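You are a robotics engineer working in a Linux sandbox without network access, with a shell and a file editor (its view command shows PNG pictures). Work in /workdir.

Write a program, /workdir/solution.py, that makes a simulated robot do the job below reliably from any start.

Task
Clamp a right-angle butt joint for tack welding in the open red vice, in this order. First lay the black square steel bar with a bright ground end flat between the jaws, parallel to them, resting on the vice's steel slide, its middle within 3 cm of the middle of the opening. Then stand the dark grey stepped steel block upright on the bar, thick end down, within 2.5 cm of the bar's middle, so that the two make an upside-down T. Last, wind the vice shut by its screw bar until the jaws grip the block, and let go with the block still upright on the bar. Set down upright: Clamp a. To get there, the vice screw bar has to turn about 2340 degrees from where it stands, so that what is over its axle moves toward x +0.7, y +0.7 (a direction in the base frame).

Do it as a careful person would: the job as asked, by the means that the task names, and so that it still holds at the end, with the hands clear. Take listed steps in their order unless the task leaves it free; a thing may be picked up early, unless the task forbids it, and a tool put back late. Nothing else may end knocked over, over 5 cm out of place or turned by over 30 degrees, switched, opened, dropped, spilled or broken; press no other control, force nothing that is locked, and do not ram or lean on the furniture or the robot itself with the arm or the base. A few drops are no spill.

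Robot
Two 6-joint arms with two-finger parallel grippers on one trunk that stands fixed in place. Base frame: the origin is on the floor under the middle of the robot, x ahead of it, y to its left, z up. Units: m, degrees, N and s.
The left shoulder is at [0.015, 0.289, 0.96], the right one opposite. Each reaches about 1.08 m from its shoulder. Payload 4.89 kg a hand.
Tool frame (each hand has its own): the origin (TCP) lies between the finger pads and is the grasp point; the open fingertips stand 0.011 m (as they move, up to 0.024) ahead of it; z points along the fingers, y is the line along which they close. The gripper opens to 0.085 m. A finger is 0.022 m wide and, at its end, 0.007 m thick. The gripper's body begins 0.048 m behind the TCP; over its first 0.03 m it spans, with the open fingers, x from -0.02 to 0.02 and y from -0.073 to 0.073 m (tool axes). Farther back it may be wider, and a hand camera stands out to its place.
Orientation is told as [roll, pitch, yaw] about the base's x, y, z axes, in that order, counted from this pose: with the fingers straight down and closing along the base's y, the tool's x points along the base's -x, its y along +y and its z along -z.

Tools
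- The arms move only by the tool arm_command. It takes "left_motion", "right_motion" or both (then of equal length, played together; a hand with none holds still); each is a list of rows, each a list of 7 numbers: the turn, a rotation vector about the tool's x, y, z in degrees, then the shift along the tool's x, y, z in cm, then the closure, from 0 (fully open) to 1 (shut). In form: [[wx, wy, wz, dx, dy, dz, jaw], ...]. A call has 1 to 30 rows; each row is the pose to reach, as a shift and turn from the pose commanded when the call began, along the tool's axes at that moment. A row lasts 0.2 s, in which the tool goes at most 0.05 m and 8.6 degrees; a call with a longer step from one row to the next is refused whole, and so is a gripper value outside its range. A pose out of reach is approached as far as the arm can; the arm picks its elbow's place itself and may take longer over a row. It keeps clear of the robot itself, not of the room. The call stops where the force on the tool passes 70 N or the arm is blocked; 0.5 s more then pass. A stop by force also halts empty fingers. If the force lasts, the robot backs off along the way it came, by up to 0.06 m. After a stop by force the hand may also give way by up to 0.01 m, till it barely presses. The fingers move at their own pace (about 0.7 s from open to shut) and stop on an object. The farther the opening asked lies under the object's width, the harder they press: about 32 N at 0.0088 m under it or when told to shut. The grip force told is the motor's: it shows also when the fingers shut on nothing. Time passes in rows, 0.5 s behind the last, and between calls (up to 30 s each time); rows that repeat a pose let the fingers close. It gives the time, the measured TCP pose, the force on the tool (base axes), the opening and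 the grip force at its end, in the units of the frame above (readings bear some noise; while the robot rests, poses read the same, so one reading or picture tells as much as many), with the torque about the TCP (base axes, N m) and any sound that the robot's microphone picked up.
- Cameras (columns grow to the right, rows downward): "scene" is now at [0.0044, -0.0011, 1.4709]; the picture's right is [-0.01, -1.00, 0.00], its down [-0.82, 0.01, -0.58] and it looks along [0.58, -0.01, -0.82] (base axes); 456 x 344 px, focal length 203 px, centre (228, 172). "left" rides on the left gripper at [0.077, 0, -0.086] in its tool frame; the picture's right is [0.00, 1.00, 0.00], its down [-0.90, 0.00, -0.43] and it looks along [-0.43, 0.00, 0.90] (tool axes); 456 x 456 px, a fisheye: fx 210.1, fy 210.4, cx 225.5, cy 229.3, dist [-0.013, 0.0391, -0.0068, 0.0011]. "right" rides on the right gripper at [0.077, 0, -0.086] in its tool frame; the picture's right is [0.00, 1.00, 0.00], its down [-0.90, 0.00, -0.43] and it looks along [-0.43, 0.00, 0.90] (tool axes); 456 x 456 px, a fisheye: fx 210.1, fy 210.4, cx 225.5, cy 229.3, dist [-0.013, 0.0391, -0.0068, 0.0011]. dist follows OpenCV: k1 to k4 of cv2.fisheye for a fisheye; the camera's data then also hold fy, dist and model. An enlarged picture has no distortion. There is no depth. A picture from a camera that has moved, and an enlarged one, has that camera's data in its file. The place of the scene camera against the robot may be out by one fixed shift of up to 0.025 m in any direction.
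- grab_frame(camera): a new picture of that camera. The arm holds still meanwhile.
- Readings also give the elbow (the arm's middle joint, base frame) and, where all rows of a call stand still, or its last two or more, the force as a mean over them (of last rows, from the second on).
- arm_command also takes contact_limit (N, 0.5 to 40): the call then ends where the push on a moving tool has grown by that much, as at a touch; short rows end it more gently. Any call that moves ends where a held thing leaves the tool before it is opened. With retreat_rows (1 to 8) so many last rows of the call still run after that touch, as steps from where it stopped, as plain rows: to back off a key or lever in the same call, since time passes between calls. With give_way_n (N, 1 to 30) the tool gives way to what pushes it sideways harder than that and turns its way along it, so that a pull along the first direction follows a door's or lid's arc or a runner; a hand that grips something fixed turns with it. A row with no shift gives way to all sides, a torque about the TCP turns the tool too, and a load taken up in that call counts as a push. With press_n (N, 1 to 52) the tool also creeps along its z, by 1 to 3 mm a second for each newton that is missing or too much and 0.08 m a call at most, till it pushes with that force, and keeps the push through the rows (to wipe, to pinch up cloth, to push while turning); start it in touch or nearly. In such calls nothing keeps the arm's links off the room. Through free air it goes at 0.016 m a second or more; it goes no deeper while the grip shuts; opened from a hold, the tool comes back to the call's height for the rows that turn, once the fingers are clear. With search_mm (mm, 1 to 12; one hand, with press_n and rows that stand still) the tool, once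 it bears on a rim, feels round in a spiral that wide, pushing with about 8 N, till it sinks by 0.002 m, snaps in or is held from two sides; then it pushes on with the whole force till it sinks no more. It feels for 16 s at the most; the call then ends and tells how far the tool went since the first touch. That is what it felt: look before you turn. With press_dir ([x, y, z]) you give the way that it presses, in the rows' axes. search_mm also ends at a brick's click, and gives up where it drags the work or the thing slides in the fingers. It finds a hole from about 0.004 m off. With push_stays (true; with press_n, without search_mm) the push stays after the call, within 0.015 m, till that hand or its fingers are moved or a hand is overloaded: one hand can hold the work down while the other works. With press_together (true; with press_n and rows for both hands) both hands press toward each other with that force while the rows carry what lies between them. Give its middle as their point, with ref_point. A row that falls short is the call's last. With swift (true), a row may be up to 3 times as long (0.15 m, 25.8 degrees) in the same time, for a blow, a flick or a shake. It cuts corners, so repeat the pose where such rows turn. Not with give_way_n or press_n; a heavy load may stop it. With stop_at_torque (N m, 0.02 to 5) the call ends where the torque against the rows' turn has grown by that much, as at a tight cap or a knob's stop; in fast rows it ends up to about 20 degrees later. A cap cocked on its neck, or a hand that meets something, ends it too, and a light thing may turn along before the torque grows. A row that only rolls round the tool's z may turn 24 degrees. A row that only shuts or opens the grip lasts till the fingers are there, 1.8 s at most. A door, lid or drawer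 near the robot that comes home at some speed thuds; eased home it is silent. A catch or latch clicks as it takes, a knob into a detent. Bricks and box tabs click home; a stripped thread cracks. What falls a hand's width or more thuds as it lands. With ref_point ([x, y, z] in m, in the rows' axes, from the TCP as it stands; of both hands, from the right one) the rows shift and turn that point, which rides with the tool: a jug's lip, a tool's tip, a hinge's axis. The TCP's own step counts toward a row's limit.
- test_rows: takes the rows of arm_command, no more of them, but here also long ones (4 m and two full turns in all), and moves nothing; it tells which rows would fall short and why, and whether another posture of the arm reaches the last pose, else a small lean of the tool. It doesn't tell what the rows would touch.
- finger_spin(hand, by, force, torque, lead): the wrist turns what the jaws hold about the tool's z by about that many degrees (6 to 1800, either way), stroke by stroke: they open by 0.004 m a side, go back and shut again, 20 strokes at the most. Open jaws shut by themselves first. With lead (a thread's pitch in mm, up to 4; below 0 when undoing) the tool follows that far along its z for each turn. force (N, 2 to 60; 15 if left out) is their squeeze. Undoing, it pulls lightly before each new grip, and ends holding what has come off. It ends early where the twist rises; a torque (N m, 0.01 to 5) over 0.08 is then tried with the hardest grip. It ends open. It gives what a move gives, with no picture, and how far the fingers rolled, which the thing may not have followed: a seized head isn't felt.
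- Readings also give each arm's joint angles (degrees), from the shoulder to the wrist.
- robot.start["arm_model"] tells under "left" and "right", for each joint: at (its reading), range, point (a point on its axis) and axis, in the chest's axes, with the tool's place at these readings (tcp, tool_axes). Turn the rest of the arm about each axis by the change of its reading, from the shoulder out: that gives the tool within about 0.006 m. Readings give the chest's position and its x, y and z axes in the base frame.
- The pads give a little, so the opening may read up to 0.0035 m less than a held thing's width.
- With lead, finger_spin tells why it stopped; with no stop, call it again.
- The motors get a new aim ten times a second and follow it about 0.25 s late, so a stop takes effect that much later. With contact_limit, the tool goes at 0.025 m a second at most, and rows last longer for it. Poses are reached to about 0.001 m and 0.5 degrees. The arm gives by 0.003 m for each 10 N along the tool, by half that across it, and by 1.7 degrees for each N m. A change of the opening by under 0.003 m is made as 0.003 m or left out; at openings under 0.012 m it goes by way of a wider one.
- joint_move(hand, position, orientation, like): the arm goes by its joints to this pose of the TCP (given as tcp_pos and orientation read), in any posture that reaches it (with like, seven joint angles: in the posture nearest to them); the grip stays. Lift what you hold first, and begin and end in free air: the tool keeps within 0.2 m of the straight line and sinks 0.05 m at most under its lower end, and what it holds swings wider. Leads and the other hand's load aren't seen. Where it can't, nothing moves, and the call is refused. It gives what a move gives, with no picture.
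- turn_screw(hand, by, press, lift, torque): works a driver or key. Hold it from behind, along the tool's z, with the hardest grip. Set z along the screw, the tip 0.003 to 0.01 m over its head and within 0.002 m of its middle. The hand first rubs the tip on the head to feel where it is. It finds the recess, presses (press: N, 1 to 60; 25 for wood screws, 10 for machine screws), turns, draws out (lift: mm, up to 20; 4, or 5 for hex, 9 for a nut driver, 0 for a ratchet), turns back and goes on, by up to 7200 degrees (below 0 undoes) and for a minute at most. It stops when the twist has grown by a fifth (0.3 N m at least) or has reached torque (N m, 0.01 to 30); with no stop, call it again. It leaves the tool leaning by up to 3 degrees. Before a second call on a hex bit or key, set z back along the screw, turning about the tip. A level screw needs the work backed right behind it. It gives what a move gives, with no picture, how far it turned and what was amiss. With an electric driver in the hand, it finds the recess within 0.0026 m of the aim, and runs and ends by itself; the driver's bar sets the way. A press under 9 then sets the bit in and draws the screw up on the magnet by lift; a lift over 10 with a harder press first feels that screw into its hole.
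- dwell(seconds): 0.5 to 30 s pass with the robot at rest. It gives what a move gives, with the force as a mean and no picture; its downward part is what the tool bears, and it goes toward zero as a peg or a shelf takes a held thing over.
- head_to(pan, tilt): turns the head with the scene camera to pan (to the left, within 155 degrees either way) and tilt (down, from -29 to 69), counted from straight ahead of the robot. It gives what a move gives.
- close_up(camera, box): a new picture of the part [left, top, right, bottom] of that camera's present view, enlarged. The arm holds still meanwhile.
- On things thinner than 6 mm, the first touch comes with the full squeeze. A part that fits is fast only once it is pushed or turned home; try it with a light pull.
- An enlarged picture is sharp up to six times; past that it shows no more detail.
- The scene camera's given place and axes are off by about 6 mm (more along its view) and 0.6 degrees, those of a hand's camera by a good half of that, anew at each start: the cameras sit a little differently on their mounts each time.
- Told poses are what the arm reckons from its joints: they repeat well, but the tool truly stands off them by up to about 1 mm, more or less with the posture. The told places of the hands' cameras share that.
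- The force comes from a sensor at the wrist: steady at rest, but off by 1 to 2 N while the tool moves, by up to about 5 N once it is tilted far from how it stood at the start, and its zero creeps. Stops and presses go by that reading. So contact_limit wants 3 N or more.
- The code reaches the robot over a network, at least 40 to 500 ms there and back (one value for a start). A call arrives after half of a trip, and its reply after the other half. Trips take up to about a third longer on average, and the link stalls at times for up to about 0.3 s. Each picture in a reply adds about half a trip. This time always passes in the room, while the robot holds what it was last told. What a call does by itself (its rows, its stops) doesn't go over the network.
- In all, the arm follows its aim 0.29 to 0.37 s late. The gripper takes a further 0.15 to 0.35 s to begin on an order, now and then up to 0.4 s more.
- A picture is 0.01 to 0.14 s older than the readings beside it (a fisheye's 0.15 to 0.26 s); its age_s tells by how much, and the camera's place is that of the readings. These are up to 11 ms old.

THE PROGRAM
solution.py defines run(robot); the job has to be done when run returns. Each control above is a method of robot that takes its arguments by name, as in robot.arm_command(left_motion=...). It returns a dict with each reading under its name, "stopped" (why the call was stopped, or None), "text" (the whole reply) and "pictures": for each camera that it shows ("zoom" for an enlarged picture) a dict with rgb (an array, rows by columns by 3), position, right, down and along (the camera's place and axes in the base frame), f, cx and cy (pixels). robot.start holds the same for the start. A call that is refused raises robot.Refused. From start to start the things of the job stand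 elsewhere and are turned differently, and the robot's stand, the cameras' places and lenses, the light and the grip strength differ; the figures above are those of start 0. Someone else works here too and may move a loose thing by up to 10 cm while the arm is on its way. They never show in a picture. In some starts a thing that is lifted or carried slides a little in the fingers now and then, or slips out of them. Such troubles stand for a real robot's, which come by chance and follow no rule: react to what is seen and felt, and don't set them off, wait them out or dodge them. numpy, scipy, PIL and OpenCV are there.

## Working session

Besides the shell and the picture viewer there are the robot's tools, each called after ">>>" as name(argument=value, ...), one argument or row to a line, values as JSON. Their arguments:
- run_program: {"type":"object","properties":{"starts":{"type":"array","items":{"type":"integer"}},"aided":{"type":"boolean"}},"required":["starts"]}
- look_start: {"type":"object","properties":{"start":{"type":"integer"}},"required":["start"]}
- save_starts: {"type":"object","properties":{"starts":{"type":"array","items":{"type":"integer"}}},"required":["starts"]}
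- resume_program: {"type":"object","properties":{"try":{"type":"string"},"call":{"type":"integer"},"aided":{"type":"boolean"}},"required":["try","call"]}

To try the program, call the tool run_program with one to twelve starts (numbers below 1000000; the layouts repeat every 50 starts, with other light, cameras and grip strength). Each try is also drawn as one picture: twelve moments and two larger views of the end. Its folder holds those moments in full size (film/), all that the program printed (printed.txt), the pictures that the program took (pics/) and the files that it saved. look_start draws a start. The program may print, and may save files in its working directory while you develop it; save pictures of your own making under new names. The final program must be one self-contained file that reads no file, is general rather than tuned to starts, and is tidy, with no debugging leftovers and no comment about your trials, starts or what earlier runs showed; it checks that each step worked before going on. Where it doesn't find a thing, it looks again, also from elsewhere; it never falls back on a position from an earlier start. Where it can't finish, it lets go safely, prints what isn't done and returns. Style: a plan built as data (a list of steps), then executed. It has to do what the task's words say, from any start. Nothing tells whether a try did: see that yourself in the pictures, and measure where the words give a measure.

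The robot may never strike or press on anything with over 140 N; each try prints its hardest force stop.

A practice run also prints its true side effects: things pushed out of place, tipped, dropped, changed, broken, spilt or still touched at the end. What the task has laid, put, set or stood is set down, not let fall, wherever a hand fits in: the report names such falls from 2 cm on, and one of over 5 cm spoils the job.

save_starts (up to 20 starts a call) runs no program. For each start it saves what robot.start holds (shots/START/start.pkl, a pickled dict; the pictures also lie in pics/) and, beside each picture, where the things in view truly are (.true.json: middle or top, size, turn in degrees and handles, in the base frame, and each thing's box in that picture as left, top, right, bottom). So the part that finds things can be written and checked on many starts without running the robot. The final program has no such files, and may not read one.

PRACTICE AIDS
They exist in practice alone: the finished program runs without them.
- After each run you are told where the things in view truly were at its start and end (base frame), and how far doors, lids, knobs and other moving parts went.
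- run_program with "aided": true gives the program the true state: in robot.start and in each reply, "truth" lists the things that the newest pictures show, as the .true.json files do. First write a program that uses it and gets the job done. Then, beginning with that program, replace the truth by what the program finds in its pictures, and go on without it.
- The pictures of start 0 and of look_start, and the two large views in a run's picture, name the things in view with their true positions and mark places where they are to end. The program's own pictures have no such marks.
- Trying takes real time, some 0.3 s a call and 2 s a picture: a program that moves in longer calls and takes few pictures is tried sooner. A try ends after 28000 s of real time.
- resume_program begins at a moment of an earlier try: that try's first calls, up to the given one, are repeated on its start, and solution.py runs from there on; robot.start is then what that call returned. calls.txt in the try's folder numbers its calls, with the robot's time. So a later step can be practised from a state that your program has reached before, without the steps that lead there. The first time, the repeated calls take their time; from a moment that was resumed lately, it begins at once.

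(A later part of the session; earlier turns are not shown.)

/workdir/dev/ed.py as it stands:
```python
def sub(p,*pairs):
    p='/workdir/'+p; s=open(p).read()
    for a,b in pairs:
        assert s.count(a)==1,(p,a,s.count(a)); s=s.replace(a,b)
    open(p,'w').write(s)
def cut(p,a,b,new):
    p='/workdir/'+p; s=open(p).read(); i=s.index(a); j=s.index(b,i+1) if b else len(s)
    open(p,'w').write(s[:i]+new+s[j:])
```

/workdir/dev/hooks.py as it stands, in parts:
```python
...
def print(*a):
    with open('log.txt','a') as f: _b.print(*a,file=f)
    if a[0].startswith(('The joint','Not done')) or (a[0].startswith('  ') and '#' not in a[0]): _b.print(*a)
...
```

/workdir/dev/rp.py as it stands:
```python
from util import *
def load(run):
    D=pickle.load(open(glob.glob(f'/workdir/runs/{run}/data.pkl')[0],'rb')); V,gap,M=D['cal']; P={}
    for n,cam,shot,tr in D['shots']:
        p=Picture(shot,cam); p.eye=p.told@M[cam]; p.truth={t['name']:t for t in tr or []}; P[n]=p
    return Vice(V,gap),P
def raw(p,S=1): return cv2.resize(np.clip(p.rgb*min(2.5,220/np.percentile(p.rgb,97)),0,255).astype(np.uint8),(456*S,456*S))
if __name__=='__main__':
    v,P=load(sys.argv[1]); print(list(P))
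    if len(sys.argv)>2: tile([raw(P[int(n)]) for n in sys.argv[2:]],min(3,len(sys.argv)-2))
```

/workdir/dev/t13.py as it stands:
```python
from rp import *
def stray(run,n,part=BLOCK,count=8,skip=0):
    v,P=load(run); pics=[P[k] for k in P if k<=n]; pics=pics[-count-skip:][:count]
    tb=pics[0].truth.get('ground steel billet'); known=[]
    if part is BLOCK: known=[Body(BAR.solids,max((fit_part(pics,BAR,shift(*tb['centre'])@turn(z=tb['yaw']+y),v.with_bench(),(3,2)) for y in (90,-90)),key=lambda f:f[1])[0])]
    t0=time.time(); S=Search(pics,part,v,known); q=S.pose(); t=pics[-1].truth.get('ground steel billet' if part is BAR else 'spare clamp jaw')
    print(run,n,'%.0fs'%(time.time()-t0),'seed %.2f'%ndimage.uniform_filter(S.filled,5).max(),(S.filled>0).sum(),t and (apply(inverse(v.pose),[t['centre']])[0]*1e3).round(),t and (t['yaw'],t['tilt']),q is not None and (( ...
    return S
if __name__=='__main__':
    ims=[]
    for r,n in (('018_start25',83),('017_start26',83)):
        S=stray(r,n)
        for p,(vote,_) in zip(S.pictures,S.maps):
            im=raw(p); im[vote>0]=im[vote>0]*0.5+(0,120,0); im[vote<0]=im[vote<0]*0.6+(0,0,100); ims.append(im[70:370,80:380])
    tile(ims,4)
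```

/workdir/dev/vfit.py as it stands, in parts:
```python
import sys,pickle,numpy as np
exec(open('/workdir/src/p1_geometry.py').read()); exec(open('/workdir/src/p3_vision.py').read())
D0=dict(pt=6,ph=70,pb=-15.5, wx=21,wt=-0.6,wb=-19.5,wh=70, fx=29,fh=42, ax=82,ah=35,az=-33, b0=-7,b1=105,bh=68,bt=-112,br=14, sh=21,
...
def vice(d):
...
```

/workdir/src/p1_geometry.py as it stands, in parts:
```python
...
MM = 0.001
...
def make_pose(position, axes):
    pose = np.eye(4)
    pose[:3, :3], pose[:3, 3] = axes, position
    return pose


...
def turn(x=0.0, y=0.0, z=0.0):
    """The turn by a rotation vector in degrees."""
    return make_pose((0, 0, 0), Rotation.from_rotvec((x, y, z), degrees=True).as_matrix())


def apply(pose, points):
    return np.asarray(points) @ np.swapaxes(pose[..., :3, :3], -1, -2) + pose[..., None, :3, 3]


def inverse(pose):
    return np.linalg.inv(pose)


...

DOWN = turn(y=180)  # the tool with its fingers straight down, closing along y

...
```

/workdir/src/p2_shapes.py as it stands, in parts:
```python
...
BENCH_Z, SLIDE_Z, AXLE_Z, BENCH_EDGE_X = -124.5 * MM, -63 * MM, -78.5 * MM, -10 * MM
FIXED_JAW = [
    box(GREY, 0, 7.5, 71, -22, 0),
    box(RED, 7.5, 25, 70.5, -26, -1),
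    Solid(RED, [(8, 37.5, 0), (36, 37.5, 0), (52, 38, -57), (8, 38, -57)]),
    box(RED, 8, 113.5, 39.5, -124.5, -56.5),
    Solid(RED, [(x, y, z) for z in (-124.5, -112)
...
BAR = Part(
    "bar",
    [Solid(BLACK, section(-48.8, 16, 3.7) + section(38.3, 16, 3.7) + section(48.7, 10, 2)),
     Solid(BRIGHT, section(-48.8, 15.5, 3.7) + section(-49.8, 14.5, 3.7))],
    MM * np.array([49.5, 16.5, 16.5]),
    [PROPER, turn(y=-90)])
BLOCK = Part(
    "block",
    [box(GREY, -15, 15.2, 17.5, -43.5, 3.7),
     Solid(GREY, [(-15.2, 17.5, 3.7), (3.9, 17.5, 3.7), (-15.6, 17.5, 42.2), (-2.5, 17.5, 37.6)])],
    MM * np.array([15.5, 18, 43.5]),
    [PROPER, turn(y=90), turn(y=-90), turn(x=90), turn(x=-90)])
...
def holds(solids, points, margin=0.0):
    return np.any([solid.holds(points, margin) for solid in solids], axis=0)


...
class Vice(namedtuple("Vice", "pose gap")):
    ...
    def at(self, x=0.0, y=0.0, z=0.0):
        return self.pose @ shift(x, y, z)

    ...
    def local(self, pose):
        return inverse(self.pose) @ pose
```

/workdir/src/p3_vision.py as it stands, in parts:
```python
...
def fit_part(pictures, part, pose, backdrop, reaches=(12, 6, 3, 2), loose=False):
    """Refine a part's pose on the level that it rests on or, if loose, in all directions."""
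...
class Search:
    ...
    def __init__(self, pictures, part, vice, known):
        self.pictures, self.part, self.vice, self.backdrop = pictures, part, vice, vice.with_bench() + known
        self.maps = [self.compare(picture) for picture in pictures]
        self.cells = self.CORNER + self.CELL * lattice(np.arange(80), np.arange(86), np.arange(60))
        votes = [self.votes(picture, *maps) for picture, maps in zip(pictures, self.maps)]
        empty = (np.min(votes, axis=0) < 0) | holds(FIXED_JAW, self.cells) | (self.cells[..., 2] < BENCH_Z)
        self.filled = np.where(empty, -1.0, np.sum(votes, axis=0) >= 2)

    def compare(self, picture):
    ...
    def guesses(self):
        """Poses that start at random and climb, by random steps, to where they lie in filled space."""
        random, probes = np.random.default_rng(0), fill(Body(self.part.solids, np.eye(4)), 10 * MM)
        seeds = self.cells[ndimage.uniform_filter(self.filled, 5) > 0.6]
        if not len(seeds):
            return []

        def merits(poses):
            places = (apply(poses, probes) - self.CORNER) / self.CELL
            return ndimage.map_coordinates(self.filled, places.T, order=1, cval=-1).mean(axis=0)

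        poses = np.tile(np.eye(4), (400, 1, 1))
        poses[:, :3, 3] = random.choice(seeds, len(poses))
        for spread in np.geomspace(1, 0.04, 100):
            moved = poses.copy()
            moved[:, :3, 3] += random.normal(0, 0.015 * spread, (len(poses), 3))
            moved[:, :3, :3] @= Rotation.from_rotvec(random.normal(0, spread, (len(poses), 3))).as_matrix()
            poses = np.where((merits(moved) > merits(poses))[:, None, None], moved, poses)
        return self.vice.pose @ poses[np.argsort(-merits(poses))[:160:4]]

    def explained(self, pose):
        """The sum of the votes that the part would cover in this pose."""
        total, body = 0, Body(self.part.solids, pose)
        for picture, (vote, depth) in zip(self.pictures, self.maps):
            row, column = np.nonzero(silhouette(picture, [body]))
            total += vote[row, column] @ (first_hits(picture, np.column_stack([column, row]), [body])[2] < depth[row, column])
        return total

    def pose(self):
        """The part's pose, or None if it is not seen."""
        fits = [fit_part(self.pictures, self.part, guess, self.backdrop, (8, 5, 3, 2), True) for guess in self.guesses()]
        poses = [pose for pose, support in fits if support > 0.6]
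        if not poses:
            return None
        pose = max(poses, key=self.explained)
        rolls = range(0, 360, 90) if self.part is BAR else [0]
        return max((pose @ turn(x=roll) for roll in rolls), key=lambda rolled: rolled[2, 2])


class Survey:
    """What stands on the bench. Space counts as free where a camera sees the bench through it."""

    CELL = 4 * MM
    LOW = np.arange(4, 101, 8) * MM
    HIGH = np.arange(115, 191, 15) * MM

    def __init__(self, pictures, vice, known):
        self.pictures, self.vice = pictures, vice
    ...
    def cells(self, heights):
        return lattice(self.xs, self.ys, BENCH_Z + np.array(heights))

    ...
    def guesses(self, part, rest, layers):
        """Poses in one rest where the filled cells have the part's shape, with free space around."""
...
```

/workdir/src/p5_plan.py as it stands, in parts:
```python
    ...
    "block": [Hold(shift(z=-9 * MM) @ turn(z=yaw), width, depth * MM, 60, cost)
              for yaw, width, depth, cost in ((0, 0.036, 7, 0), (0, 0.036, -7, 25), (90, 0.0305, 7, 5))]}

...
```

View /workdir/dev/m1.png

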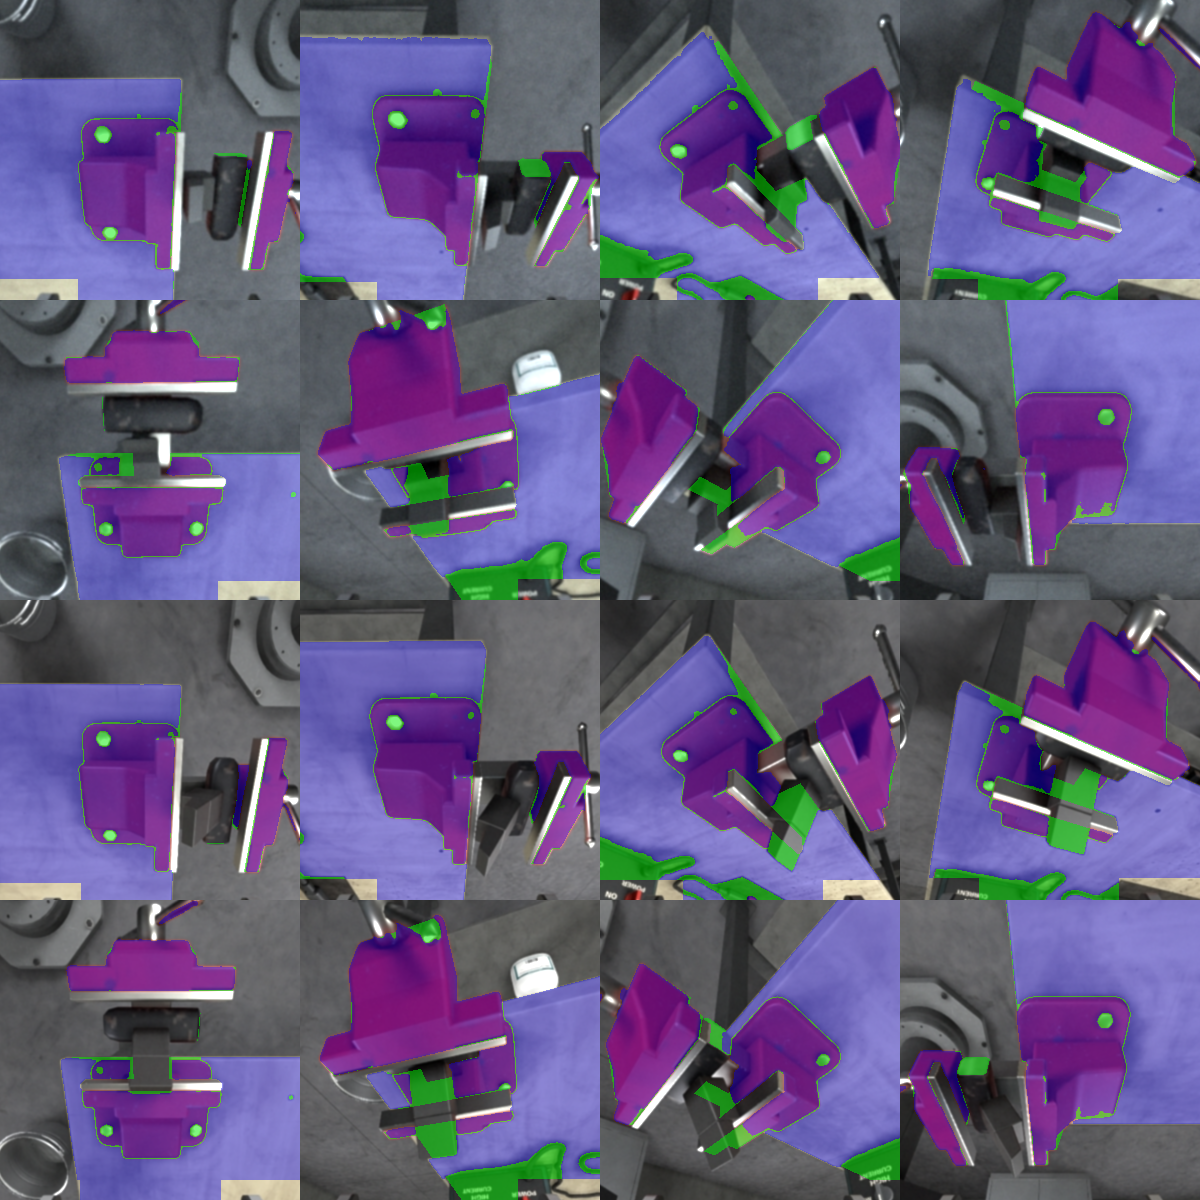

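```bash
cd /workdir/dev; python - <<'E'
from ed import *
sub('src/p3_vision.py',
("""        empty = (np.min(votes, axis=0) < 0) | holds(FIXED_JAW, self.cells) | (self.cells[..., 2] < BENCH_Z)
        self.filled = np.where(empty, -1.0, np.sum(votes, axis=0) >= 2)
""","""        taken = [holds(solids, apply(inverse(vice.local(pose)), self.cells)) for solids, pose in self.backdrop]
        self.filled = np.where((np.min(votes, axis=0) < 0) | np.any(taken, axis=0), -3.0, np.sum(votes, axis=0))
"""),
("ndimage.uniform_filter(self.filled, 5) > 0.6]","ndimage.uniform_filter(self.filled, 5) > 1.5]"),
("order=1, cval=-1)","order=1, cval=-3)"),
("        return self.vice.pose @ poses[np.argsort(-merits(poses))[:160:4]]\n","        return sorted(self.vice.pose @ poses[np.argsort(merits(poses))[100:]], key=self.explained)[-90::3]\n"),
)
sub('src/p5_plan.py',("((0, 0.036, 7, 0), (0, 0.036, -7, 25), (90, 0.0305, 7, 5))","((0, 0.036, 3, 0), (0, 0.036, -7, 25), (90, 0.0305, 3, 5))"))
E
cat > t14.py <<'E'
from t13 import *
A=[('018_start25',n) for n in (83,168,253,338,440,525)]+[('017_start26',n) for n in (83,168,270)]
B=[('015_start25',324,BLOCK,5),('015_start26',530,BLOCK,5),('015_start26',657,BLOCK,5),('014_start33',133,BAR,5,5),('014_start19',517,BLOCK,5,5)]
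for a in (A+B)[int(sys.argv[1])::2]: stray(*a)
E
(OMP_NUM_THREADS=1 python t14.py 0 > a.txt 2>&1 &  OMP_NUM_THREADS=1 python t14.py 1 > b.txt 2>&1; wait); cat a.txt b.txt | sed 's/np.float64//; s/np.int64//; s/array//g' | sort
```

```text
014_start19 517 8s seed 4.00 10678 [  16.  110. -109.] (-53.0, 90) (([  15.5,  109.6, -108.1]), ([-1.  ,  0.05,  0.03]), (0.9), (6514))
014_start33 133 9s seed 5.00 13781 [30.  1. 15.] (-45.0, 0) (([31.7,  0.8, 15.4]), ([ 0.01, -0.15,  0.99]), (0.82), (13617))
015_start25 324 10s seed 1.57 8788 [-20. -10. -20.] (136.0, 0) (([-17.9, -12.5, -14.7]), ([-0.25,  0.05,  0.97]), (0.63), (1672))
015_start26 530 9s seed 3.15 8575 [ 5.  0. 42.] (-45.0, 0) (([-0.2, -0.8, 60.9]), ([0.13, 0.01, 0.99]), (0.66), (5622))
015_start26 657 3s seed 1.16 8133 [-15.  -1.   4.] (-45.0, 30) False
017_start26 168 13s seed 3.62 11182 [-15.  -1.   4.] (-45.0, 30) (([-16. ,  -0.8,   5.7]), ([-0.51, -0.01,  0.86]), (0.7), (7800))
017_start26 270 14s seed 3.64 11314 [-15.  -1.   4.] (-45.0, 29) (([-15.8,  -1.1,   6. ]), ([-0.49,  0.01,  0.87]), (0.73), (7654))
017_start26 83 13s seed 3.63 11031 [-15.  -1.   4.] (-45.0, 30) (([-16. ,  -0.6,   5.8]), ([-0.51, -0.  ,  0.86]), (0.73), (7735))
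018_start25 168 13s seed 3.57 12271 [-20. -10. -20.] (136.0, 0) False
018_start25 253 13s seed 3.52 11979 [-20. -10. -20.] (136.0, 0) False
018_start25 338 12s seed 3.53 12201 [-20. -10. -20.] (136.0, 0) False
018_start25 440 12s seed 3.54 12124 [-20. -10. -20.] (136.0, 0) (([-19.7, -11.4, -18.4]), ([-0.04, -0.  ,  1.  ]), (0.68), (5067))
018_start25 525 12s seed 3.53 12302 [-20. -10. -20.] (136.0, 0) False
018_start25 83 14s seed 3.53 11966 [-20. -10. -20.] (136.0, 0) False
```

```bash
cd /workdir/dev; cat > t15.py <<'E'
from t13 import *
for run,n in (('018_start25',83),('018_start25',168)):
    S=stray(run,n); v=S.vice; T=v.at(-0.02,-0.011,-0.0195)@turn(z=180)
    q,s=fit_part(S.pictures,BLOCK,T,S.backdrop,(8,5,3,2),True); print('true',S.explained(T),S.explained(q),s,(v.local(q)[:3,3]*1e3).round())
    G=S.guesses()
    for g in G[::-1][:10]:
        q,s=fit_part(S.pictures,BLOCK,g,S.backdrop,(8,5,3,2),True); print(S.explained(g),(v.local(g)[:3,3]*1e3).round(),v.local(g)[:3,2].round(1),v.local(g)[:3,0].round(1),'->',S.explained(q),round(s,2),(v.local(q)[:3,3]*1e3).round())
E
OMP_NUM_THREADS=1 python t15.py
```

```text
018_start25 83 12s seed 3.53 11966 [-20. -10. -20.] (136.0, 0) False
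true 4987 5016 0.7202415587841676 [-20. -11. -19.]
5069 [-12. -12. -14.] [0.3 0.  1. ] [ 1.  -0.  -0.3] -> 4905 0.45 [-13. -11. -13.]
4993 [-11. -12. -20.] [0.4 0.  0.9] [ 0.9 -0.1 -0.4] -> 4972 0.5 [-12. -11. -19.]
4937 [-10. -12. -21.] [ 0.4 -0.   0.9] [ 0.9 -0.1 -0.4] -> 4975 0.49 [-12. -11. -19.]
4920 [-11. -12. -19.] [0.3 0.  0.9] [ 0.9 -0.1 -0.3] -> 5064 0.44 [-12. -12. -18.]
4888 [-11. -12. -17.] [0.2 0.  1. ] [ 1.   0.  -0.2] -> 5037 0.53 [ -9. -12. -16.]
4875 [-12. -14. -19.] [0.3 0.  0.9] [ 0.9 -0.3 -0.3] -> 4930 0.44 [-14. -13. -16.]
4847 [-10. -11. -16.] [0.2 0.1 1. ] [ 1.  -0.1 -0.2] -> 5045 0.53 [ -9. -12. -15.]
4817 [ -9. -12. -22.] [0.4 0.  0.9] [ 0.9  0.1 -0.4] -> 4931 0.51 [-12. -11. -19.]
4793 [-10. -12. -20.] [0.3 0.  0.9] [ 0.9 -0.1 -0.3] -> 5070 0.46 [-11. -12. -17.]
4758 [-13. -12. -20.] [0.3 0.  0.9] [ 0.9  0.  -0.3] -> 4919 0.52 [-12. -11. -18.]
018_start25 168 13s seed 3.57 12271 [-20. -10. -20.] (136.0, 0) False
true 4997 5033 0.7061737094307042 [-20. -11. -19.]
5038 [-12. -13. -18.] [0.4 0.1 0.9] [ 0.9 -0.1 -0.4] -> 5044 0.46 [-13. -12. -17.]
4968 [-10. -12. -15.] [0.2 0.1 1. ] [ 1.   0.1 -0.2] -> 5106 0.57 [ -9. -12. -15.]
4932 [-11. -12. -20.] [0.3 0.  0.9] [ 0.9 -0.  -0.3] -> 5036 0.47 [-12. -11. -18.]
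4920 [-12. -12. -18.] [0.3 0.  0.9] [ 0.9  0.  -0.3] -> 4978 0.48 [-13. -11. -17.]
4914 [-11. -13. -16.] [0.3 0.  1. ] [ 0.9 -0.2 -0.3] -> 4841 0.44 [-14. -14. -14.]
4887 [-10. -13. -16.] [0.3 0.  1. ] [ 0.9 -0.3 -0.3] -> 4834 0.45 [-14. -14. -14.]
4857 [-10. -12. -21.] [ 0.3 -0.   0.9] [ 0.9 -0.  -0.3] -> 5059 0.45 [-11. -12. -18.]
4848 [-10. -12. -16.] [0.2 0.  1. ] [ 1.  -0.2 -0.2] -> 4804 0.44 [-13. -14. -13.]
4824 [-11. -12. -18.] [0.3 0.  1. ] [ 0.9 -0.2 -0.3] -> 5032 0.43 [-12. -13. -16.]
4784 [ -9. -10. -16.] [0.2 0.1 1. ] [ 1.   0.1 -0.2] -> 5094 0.56 [ -9. -12. -15.]
```

```bash
cd /workdir/dev; python - <<'E'
from ed import *
sub('src/p3_vision.py',
("""        self.filled = np.where((np.min(votes, axis=0) < 0) | np.any(taken, axis=0), -3.0, np.sum(votes, axis=0))
""","""        self.filled = np.select([np.any(taken, axis=0), np.min(votes, axis=0) < 0], [-15.0, -3.0], np.sum(votes, axis=0))
"""),
("holds(solids, apply(inverse(vice.local(pose)), self.cells))","holds(solids, apply(inverse(vice.local(pose)), self.cells), -MM)"),
("order=1, cval=-3)","order=1, cval=-15)"),
("ndimage.uniform_filter(self.filled, 5) > 1.5]","ndimage.uniform_filter(self.filled, 5) > 1]"))
E
(OMP_NUM_THREADS=1 python t14.py 0 > a.txt 2>&1 &  OMP_NUM_THREADS=1 python t14.py 1 > b.txt 2>&1; wait); cat a.txt b.txt | sed 's/np.float64//; s/np.int64//; s/array//g' | sort
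```

```text
014_start19 517 9s seed 4.00 10682 [  16.  110. -109.] (-53.0, 90) (([  15.5,  108.5, -106.8]), ([-0.98,  0.2 ,  0.03]), (0.81), (6298))
014_start33 133 9s seed 5.00 13785 [30.  1. 15.] (-45.0, 0) (([31.5,  0.8, 15.5]), ([ 0.  , -0.09,  1.  ]), (0.84), (13807))
015_start25 324 8s seed 1.57 8804 [-20. -10. -20.] (136.0, 0) (([-17.8, -12.5, -14.7]), ([-0.24,  0.04,  0.97]), (0.63), (1684))
015_start26 530 9s seed 3.15 8582 [ 5.  0. 42.] (-45.0, 0) (([-2.4, -0.7, 48.6]), ([-0.18, -0.01,  0.98]), (0.62), (5635))
015_start26 657 8s seed 1.16 8143 [-15.  -1.   4.] (-45.0, 30) (([-20. ,  -1.6,  14.5]), ([-0.31, -0.01,  0.95]), (0.6), (2072))
017_start26 168 13s seed 3.62 11195 [-15.  -1.   4.] (-45.0, 30) (([-15.8,  -0.8,   6.5]), ([-0.5 ,  0.01,  0.87]), (0.73), (7729))
017_start26 270 12s seed 3.64 11321 [-15.  -1.   4.] (-45.0, 29) (([-15.8,  -1.2,   6.6]), ([-0.49,  0.01,  0.87]), (0.74), (7623))
017_start26 83 14s seed 3.63 11040 [-15.  -1.   4.] (-45.0, 30) (([-15.9,  -0.7,   6.5]), ([-0.5 ,  0.  ,  0.87]), (0.75), (7689))
018_start25 168 13s seed 3.57 12284 [-20. -10. -20.] (136.0, 0) False
018_start25 253 13s seed 3.52 12001 [-20. -10. -20.] (136.0, 0) (([-19.9, -11. , -18.3]), ([-0.03, -0.  ,  1.  ]), (0.68), (4994))
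018_start25 338 13s seed 3.53 12208 [-20. -10. -20.] (136.0, 0) False
018_start25 440 12s seed 3.54 12125 [-20. -10. -20.] (136.0, 0) False
018_start25 525 12s seed 3.53 12322 [-20. -10. -20.] (136.0, 0) (([-19.8, -11.3, -18.7]), ([-0.03, -0.  ,  1.  ]), (0.7), (5057))
018_start25 83 12s seed 3.53 11976 [-20. -10. -20.] (136.0, 0) False
```

```bash
cd /workdir/dev; python - <<'E'
from ed import *
sub('src/p3_vision.py',
("""        self.filled = np.select([np.any(taken, axis=0), np.min(votes, axis=0) < 0], [-15.0, -3.0], np.sum(votes, axis=0))
""","""        self.filled = np.where(np.any(taken, axis=0) | (np.min(votes, axis=0) < 0), -3.0, np.sum(votes, axis=0))
"""),
("self.cells), -MM)","self.cells))"),
("order=1, cval=-15)","order=1, cval=-3)"),
("key=self.explained)[-90::3]","key=self.explained)[-57::4]"))
cut('src/p3_vision.py','''    def pose(self):
        """The part's pose, or None''','class Survey','''    def pose(self):
        """The part's pose, or None if it is not seen. Each guess is also tried levelled, and turned about its length."""
        half_turn = turn(*180 * np.eye(3)[self.part.half.argmax()])
        fits = [fit_part(self.pictures, self.part, pose, self.backdrop, (10, 6, 4, 3, 2), True)
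                for guess in self.guesses() for turned in (guess, guess @ half_turn) for pose in (turned, levelled(turned))]
        fits = [(support * self.explained(pose), pose) for pose, support in fits if support > 0.55]
        if not fits:
            return None
        pose = fit_part(self.pictures, self.part, max(fits, key=lambda fit: fit[0])[1], self.backdrop, (4, 3, 2), True)[0]
        rolls = range(0, 360, 90) if self.part is BAR else [0]
        return max((pose @ turn(x=roll) for roll in rolls), key=lambda rolled: rolled[2, 2])


''')
sub('src/p1_geometry.py',('''DOWN = turn(y=180)''','''def levelled(pose):
    """The pose turned so that the axis nearest to the vertical is vertical."""
    axis = pose[:3, np.abs(pose[2, :3]).argmax()]
    upright = Rotation.align_vectors([(0, 0, np.sign(axis[2]))], [axis])[0]
    return make_pose(pose[:3, 3], upright.as_matrix() @ pose[:3, :3])


DOWN = turn(y=180)'''))
E
(OMP_NUM_THREADS=1 python t14.py 0 > a.txt 2>&1 &  OMP_NUM_THREADS=1 python t14.py 1 > b.txt 2>&1; wait); cat a.txt b.txt | sed 's/np.float64//; s/np.int64//; s/array//g' | sort
```

```text
014_start19 517 9s seed 4.00 10678 [  16.  110. -109.] (-53.0, 90) (([  15.6,  110. , -108.6]), ([-1.  , -0.01,  0.01]), (0.89), (6532))
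014_start33 133 10s seed 5.00 13781 [30.  1. 15.] (-45.0, 0) (([30.9,  0.7, 15.9]), ([ 0.01, -0.01,  1.  ]), (0.87), (13579))
015_start25 324 9s seed 1.57 8788 [-20. -10. -20.] (136.0, 0) (([-20.2, -11.2, -18.5]), ([-0.01,  0.  ,  1.  ]), (0.77), (1656))
015_start26 530 10s seed 3.15 8575 [ 5.  0. 42.] (-45.0, 0) (([ 4.5, -0.6, 46.7]), ([0., 0., 1.]), (0.88), (5482))
015_start26 657 9s seed 1.16 8133 [-15.  -1.   4.] (-45.0, 30) (([-23.1,  -0.5,  10.6]), ([ 0.15, -0.02,  0.99]), (0.67), (2087))
017_start26 168 15s seed 3.62 11182 [-15.  -1.   4.] (-45.0, 30) (([-15.8,  -0.8,   6.5]), ([-0.5 ,  0.01,  0.87]), (0.74), (7732))
017_start26 270 14s seed 3.64 11314 [-15.  -1.   4.] (-45.0, 29) (([-15.8,  -1.1,   6.6]), ([-0.49,  0.01,  0.87]), (0.73), (7606))
017_start26 83 14s seed 3.63 11031 [-15.  -1.   4.] (-45.0, 30) (([-15.9,  -0.7,   6.4]), ([-0.5 ,  0.01,  0.87]), (0.75), (7684))
018_start25 168 18s seed 3.57 12271 [-20. -10. -20.] (136.0, 0) (([-19.9, -11.1, -19.4]), ([ 0., -0.,  1.]), (0.7), (5033))
018_start25 253 15s seed 3.52 11979 [-20. -10. -20.] (136.0, 0) (([-19.8, -11. , -19.5]), ([ 0.  , -0.01,  1.  ]), (0.72), (4996))
018_start25 338 15s seed 3.53 12201 [-20. -10. -20.] (136.0, 0) (([-19.6, -11.2, -19.4]), ([-0.01, -0.01,  1.  ]), (0.7), (4985))
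018_start25 440 14s seed 3.54 12124 [-20. -10. -20.] (136.0, 0) (([-19.9, -11.3, -19.5]), ([-0., -0.,  1.]), (0.71), (5049))
018_start25 525 14s seed 3.53 12302 [-20. -10. -20.] (136.0, 0) (([-19.7, -11.3, -19.5]), ([-0., -0.,  1.]), (0.73), (5056))
018_start25 83 20s seed 3.53 11966 [-20. -10. -20.] (136.0, 0) (([-19.9, -11.1, -19.5]), ([ 0.  , -0.01,  1.  ]), (0.72), (5011))
```

```bash
cd /workdir && wc -l src/*.py && cat dev/build.sh && cat src/p0_doc.py src/p1_geometry.py src/p2_shapes.py
```

```text
    6 src/p0_doc.py
   98 src/p1_geometry.py
   79 src/p2_shapes.py
  392 src/p3_vision.py
  145 src/p4_arm.py
  204 src/p5_plan.py
  416 src/p6_job.py
 1340 total
#!/bin/bash
cd /workdir && cat src/p*.py > solution.py && if [ "$1" = dev ]; then cat dev/hooks.py >> solution.py; fi
if [ -n "$2" ]; then echo "$2" >> solution.py; cat dev/inject.py >> solution.py; fi
python -m py_compile solution.py && rm -rf __pycache__ && wc -l solution.py
"""Clamp a right-angle butt joint in the red vice: lay the bar, stand the block on it, wind the jaws shut.

The things are found by fitting their shapes to the edges in the hand cameras' pictures. The job is the
list PLAN at the end of this file: each step has an action and a check, and run() always works on the
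first step whose check fails, so that whatever slips or is moved is fetched again.
"""
from collections import Counter, namedtuple
from functools import lru_cache
from itertools import product

import cv2
import numpy as np
from scipy import ndimage
from scipy.spatial import ConvexHull, cKDTree
from scipy.spatial.transform import Rotation

MM = 0.001


class Trouble(Exception):
    """A step did not go as it should; the message says what was seen or felt."""


# --------------------------------------------------------------------------- poses (4 x 4 matrices)

def make_pose(position, axes):
    pose = np.eye(4)
    pose[:3, :3], pose[:3, 3] = axes, position
    return pose


def shift(x=0.0, y=0.0, z=0.0):
    return make_pose((x, y, z), np.eye(3))


def turn(x=0.0, y=0.0, z=0.0):
    """The turn by a rotation vector in degrees."""
    return make_pose((0, 0, 0), Rotation.from_rotvec((x, y, z), degrees=True).as_matrix())


def apply(pose, points):
    return np.asarray(points) @ np.swapaxes(pose[..., :3, :3], -1, -2) + pose[..., None, :3, 3]


def inverse(pose):
    return np.linalg.inv(pose)


def heading(direction):
    return np.degrees(np.arctan2(direction[1], direction[0]))


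def levelled(pose):
    """The pose turned so that the axis nearest to the vertical is vertical."""
    axis = pose[:3, np.abs(pose[2, :3]).argmax()]
    upright = Rotation.align_vectors([(0, 0, np.sign(axis[2]))], [axis])[0]
    return make_pose(pose[:3, 3], upright.as_matrix() @ pose[:3, :3])


DOWN = turn(y=180)  # the tool with its fingers straight down, closing along y


# --------------------------------------------------------------------------- shapes of the things

Shade = namedtuple("Shade", "red light")
RED, BRIGHT, GREY, BLACK = Shade(1, 1), Shade(0, 2), Shade(0, 1), Shade(0, 0)


class Solid:
    """A convex piece, given by corners (x, half width in y, z) in mm, with points along its edges."""

    def __init__(self, shade, corners):
        self.shade = shade
        self.corners = MM * np.array([(x, side * y, z) for x, y, z in corners for side in (1, -1)])
        hull = ConvexHull(self.corners)
        self.planes = np.unique(hull.equations.round(6), axis=0)
        samples = []
        for i, triangle in enumerate(hull.simplices):
            for k, j in enumerate(hull.neighbors[i]):
                normals = hull.equations[[i, j], :3]
                if j > i and normals[0] @ normals[1] < 0.999:
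                    p, q = self.corners[np.delete(triangle, k)]
                    length = np.linalg.norm(q - p)
                    for along in np.arange(2.5 * MM, min(length, 0.2) - 2 * MM, 3 * MM):
                        samples.append([p + (q - p) * along / length, (q - p) / length, *normals])
        self.edges = np.array(samples).reshape(-1, 4, 3)

    def holds(self, points, margin=0.0):
        return (points @ self.planes[:, :3].T + self.planes[:, 3]).max(axis=-1) <= margin

    def distances(self, origin, rays):
        """How far each ray runs till it meets the solid; infinite where it misses."""
        rate = rays @ self.planes[:, :3].T + 1e-12
        run = -(self.planes[:, :3] @ origin + self.planes[:, 3]) / rate
        enter = np.where(rate < 0, run, 0).max(axis=1)
        leave = np.where(rate > 0, run, np.inf).min(axis=1)
        return np.where(enter < leave, enter, np.inf)


def box(shade, x0, x1, half, z0, z1):
    return Solid(shade, [(x, half, z) for x in (x0, x1) for z in (z0, z1)])


Body = namedtuple("Body", "solids pose")

# The vice's frame lies at the middle of the fixed jaw's top edge, x pointing away from the screw bar, z up.
# The moving jaw's frame is the same, shifted back by the gap.
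BENCH_Z, SLIDE_Z, AXLE_Z, BENCH_EDGE_X = -124.5 * MM, -63 * MM, -78.5 * MM, -10 * MM
FIXED_JAW = [
    box(GREY, 0, 7.5, 71, -22, 0),
    box(RED, 7.5, 25, 70.5, -26, -1),
    Solid(RED, [(8, 37.5, 0), (36, 37.5, 0), (52, 38, -57), (8, 38, -57)]),
    box(RED, 8, 113.5, 39.5, -124.5, -56.5),
    Solid(RED, [(x, y, z) for z in (-124.5, -112)
                for x, y in ((-8.5, 67), (-3.5, 79.5), (8.5, 84.5), (103, 84.5), (115, 79.5), (120, 67))])]
MOVING_JAW = [
    box(GREY, -7.5, 0, 71, -22, 0),
    box(RED, -25, -7.5, 70.5, -26, -1),
    Solid(RED, [(-8, 36.5, 0), (-33.5, 36.5, 0), (-55, 35.5, -55), (-55, 35.5, -95), (-8, 36, -95)]),
    box(GREY, -10, 90, 21.5, -94, -63)]
BENCH_TOP = Body([box(BRIGHT, -10, 800, 900, -150, -124.5)], shift(y=0.785))
SCREW_BAR_X, THREAD_PITCH = -75 * MM, 6 * MM
SCREW_BAR_SWEEP = [box(GREY, -87, -55, 80, -160, 2)]


def section(x, half, chamfer):
    return [(x, y, side * z) for side in (1, -1) for y, z in ((half, half - chamfer), (half - chamfer, half))]


# A part's frame lies at its middle. Its rests are the ways it can lie on the bench, the proper one first.
Part = namedtuple("Part", "name solids half rests")
PROPER = np.eye(4)
BAR = Part(
    "bar",
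    [Solid(BLACK, section(-48.8, 16, 3.7) + section(38.3, 16, 3.7) + section(48.7, 10, 2)),
     Solid(BRIGHT, section(-48.8, 15.5, 3.7) + section(-49.8, 14.5, 3.7))],
    MM * np.array([49.5, 16.5, 16.5]),
    [PROPER, turn(y=-90)])
BLOCK = Part(
    "block",
    [box(GREY, -15, 15.2, 17.5, -43.5, 3.7),
     Solid(GREY, [(-15.2, 17.5, 3.7), (3.9, 17.5, 3.7), (-15.6, 17.5, 42.2), (-2.5, 17.5, 37.6)])],
    MM * np.array([15.5, 18, 43.5]),
    [PROPER, turn(y=90), turn(y=-90), turn(x=90), turn(x=-90)])


def resting(part, rest):
    """A part's pose in one of its rests, above the point of the surface that bears it."""
    return shift(z=np.abs(rest[2, :3]) @ part.half) @ rest


def holds(solids, points, margin=0.0):
    return np.any([solid.holds(points, margin) for solid in solids], axis=0)


def lattice(*axes):
    return np.stack(np.meshgrid(*axes, indexing="ij"), axis=-1)


def fill(body, step=3 * MM):
    """Points all over a body's surface."""
    clouds = []
    for solid in body.solids:
        spans = zip(solid.corners.min(axis=0), solid.corners.max(axis=0))
        points = lattice(*(np.linspace(low, high, int((high - low) / step) + 2) for low, high in spans)).reshape(-1, 3)
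        clouds.append(points[solid.holds(points, 0.5 * MM) & ~solid.holds(points, -step)])
    return apply(body.pose, np.vstack(clouds))


class Vice(namedtuple("Vice", "pose gap")):
    """The vice as it stands: its frame and the gap between its jaws."""

    def at(self, x=0.0, y=0.0, z=0.0):
        return self.pose @ shift(x, y, z)

    def jaws(self):
        return [Body(FIXED_JAW, self.pose), Body(MOVING_JAW, self.at(-self.gap))]

    def with_bench(self):
        return [*self.jaws(), Body(BENCH_TOP.solids, self.pose @ BENCH_TOP.pose)]

    def local(self, pose):
        return inverse(self.pose) @ pose
```

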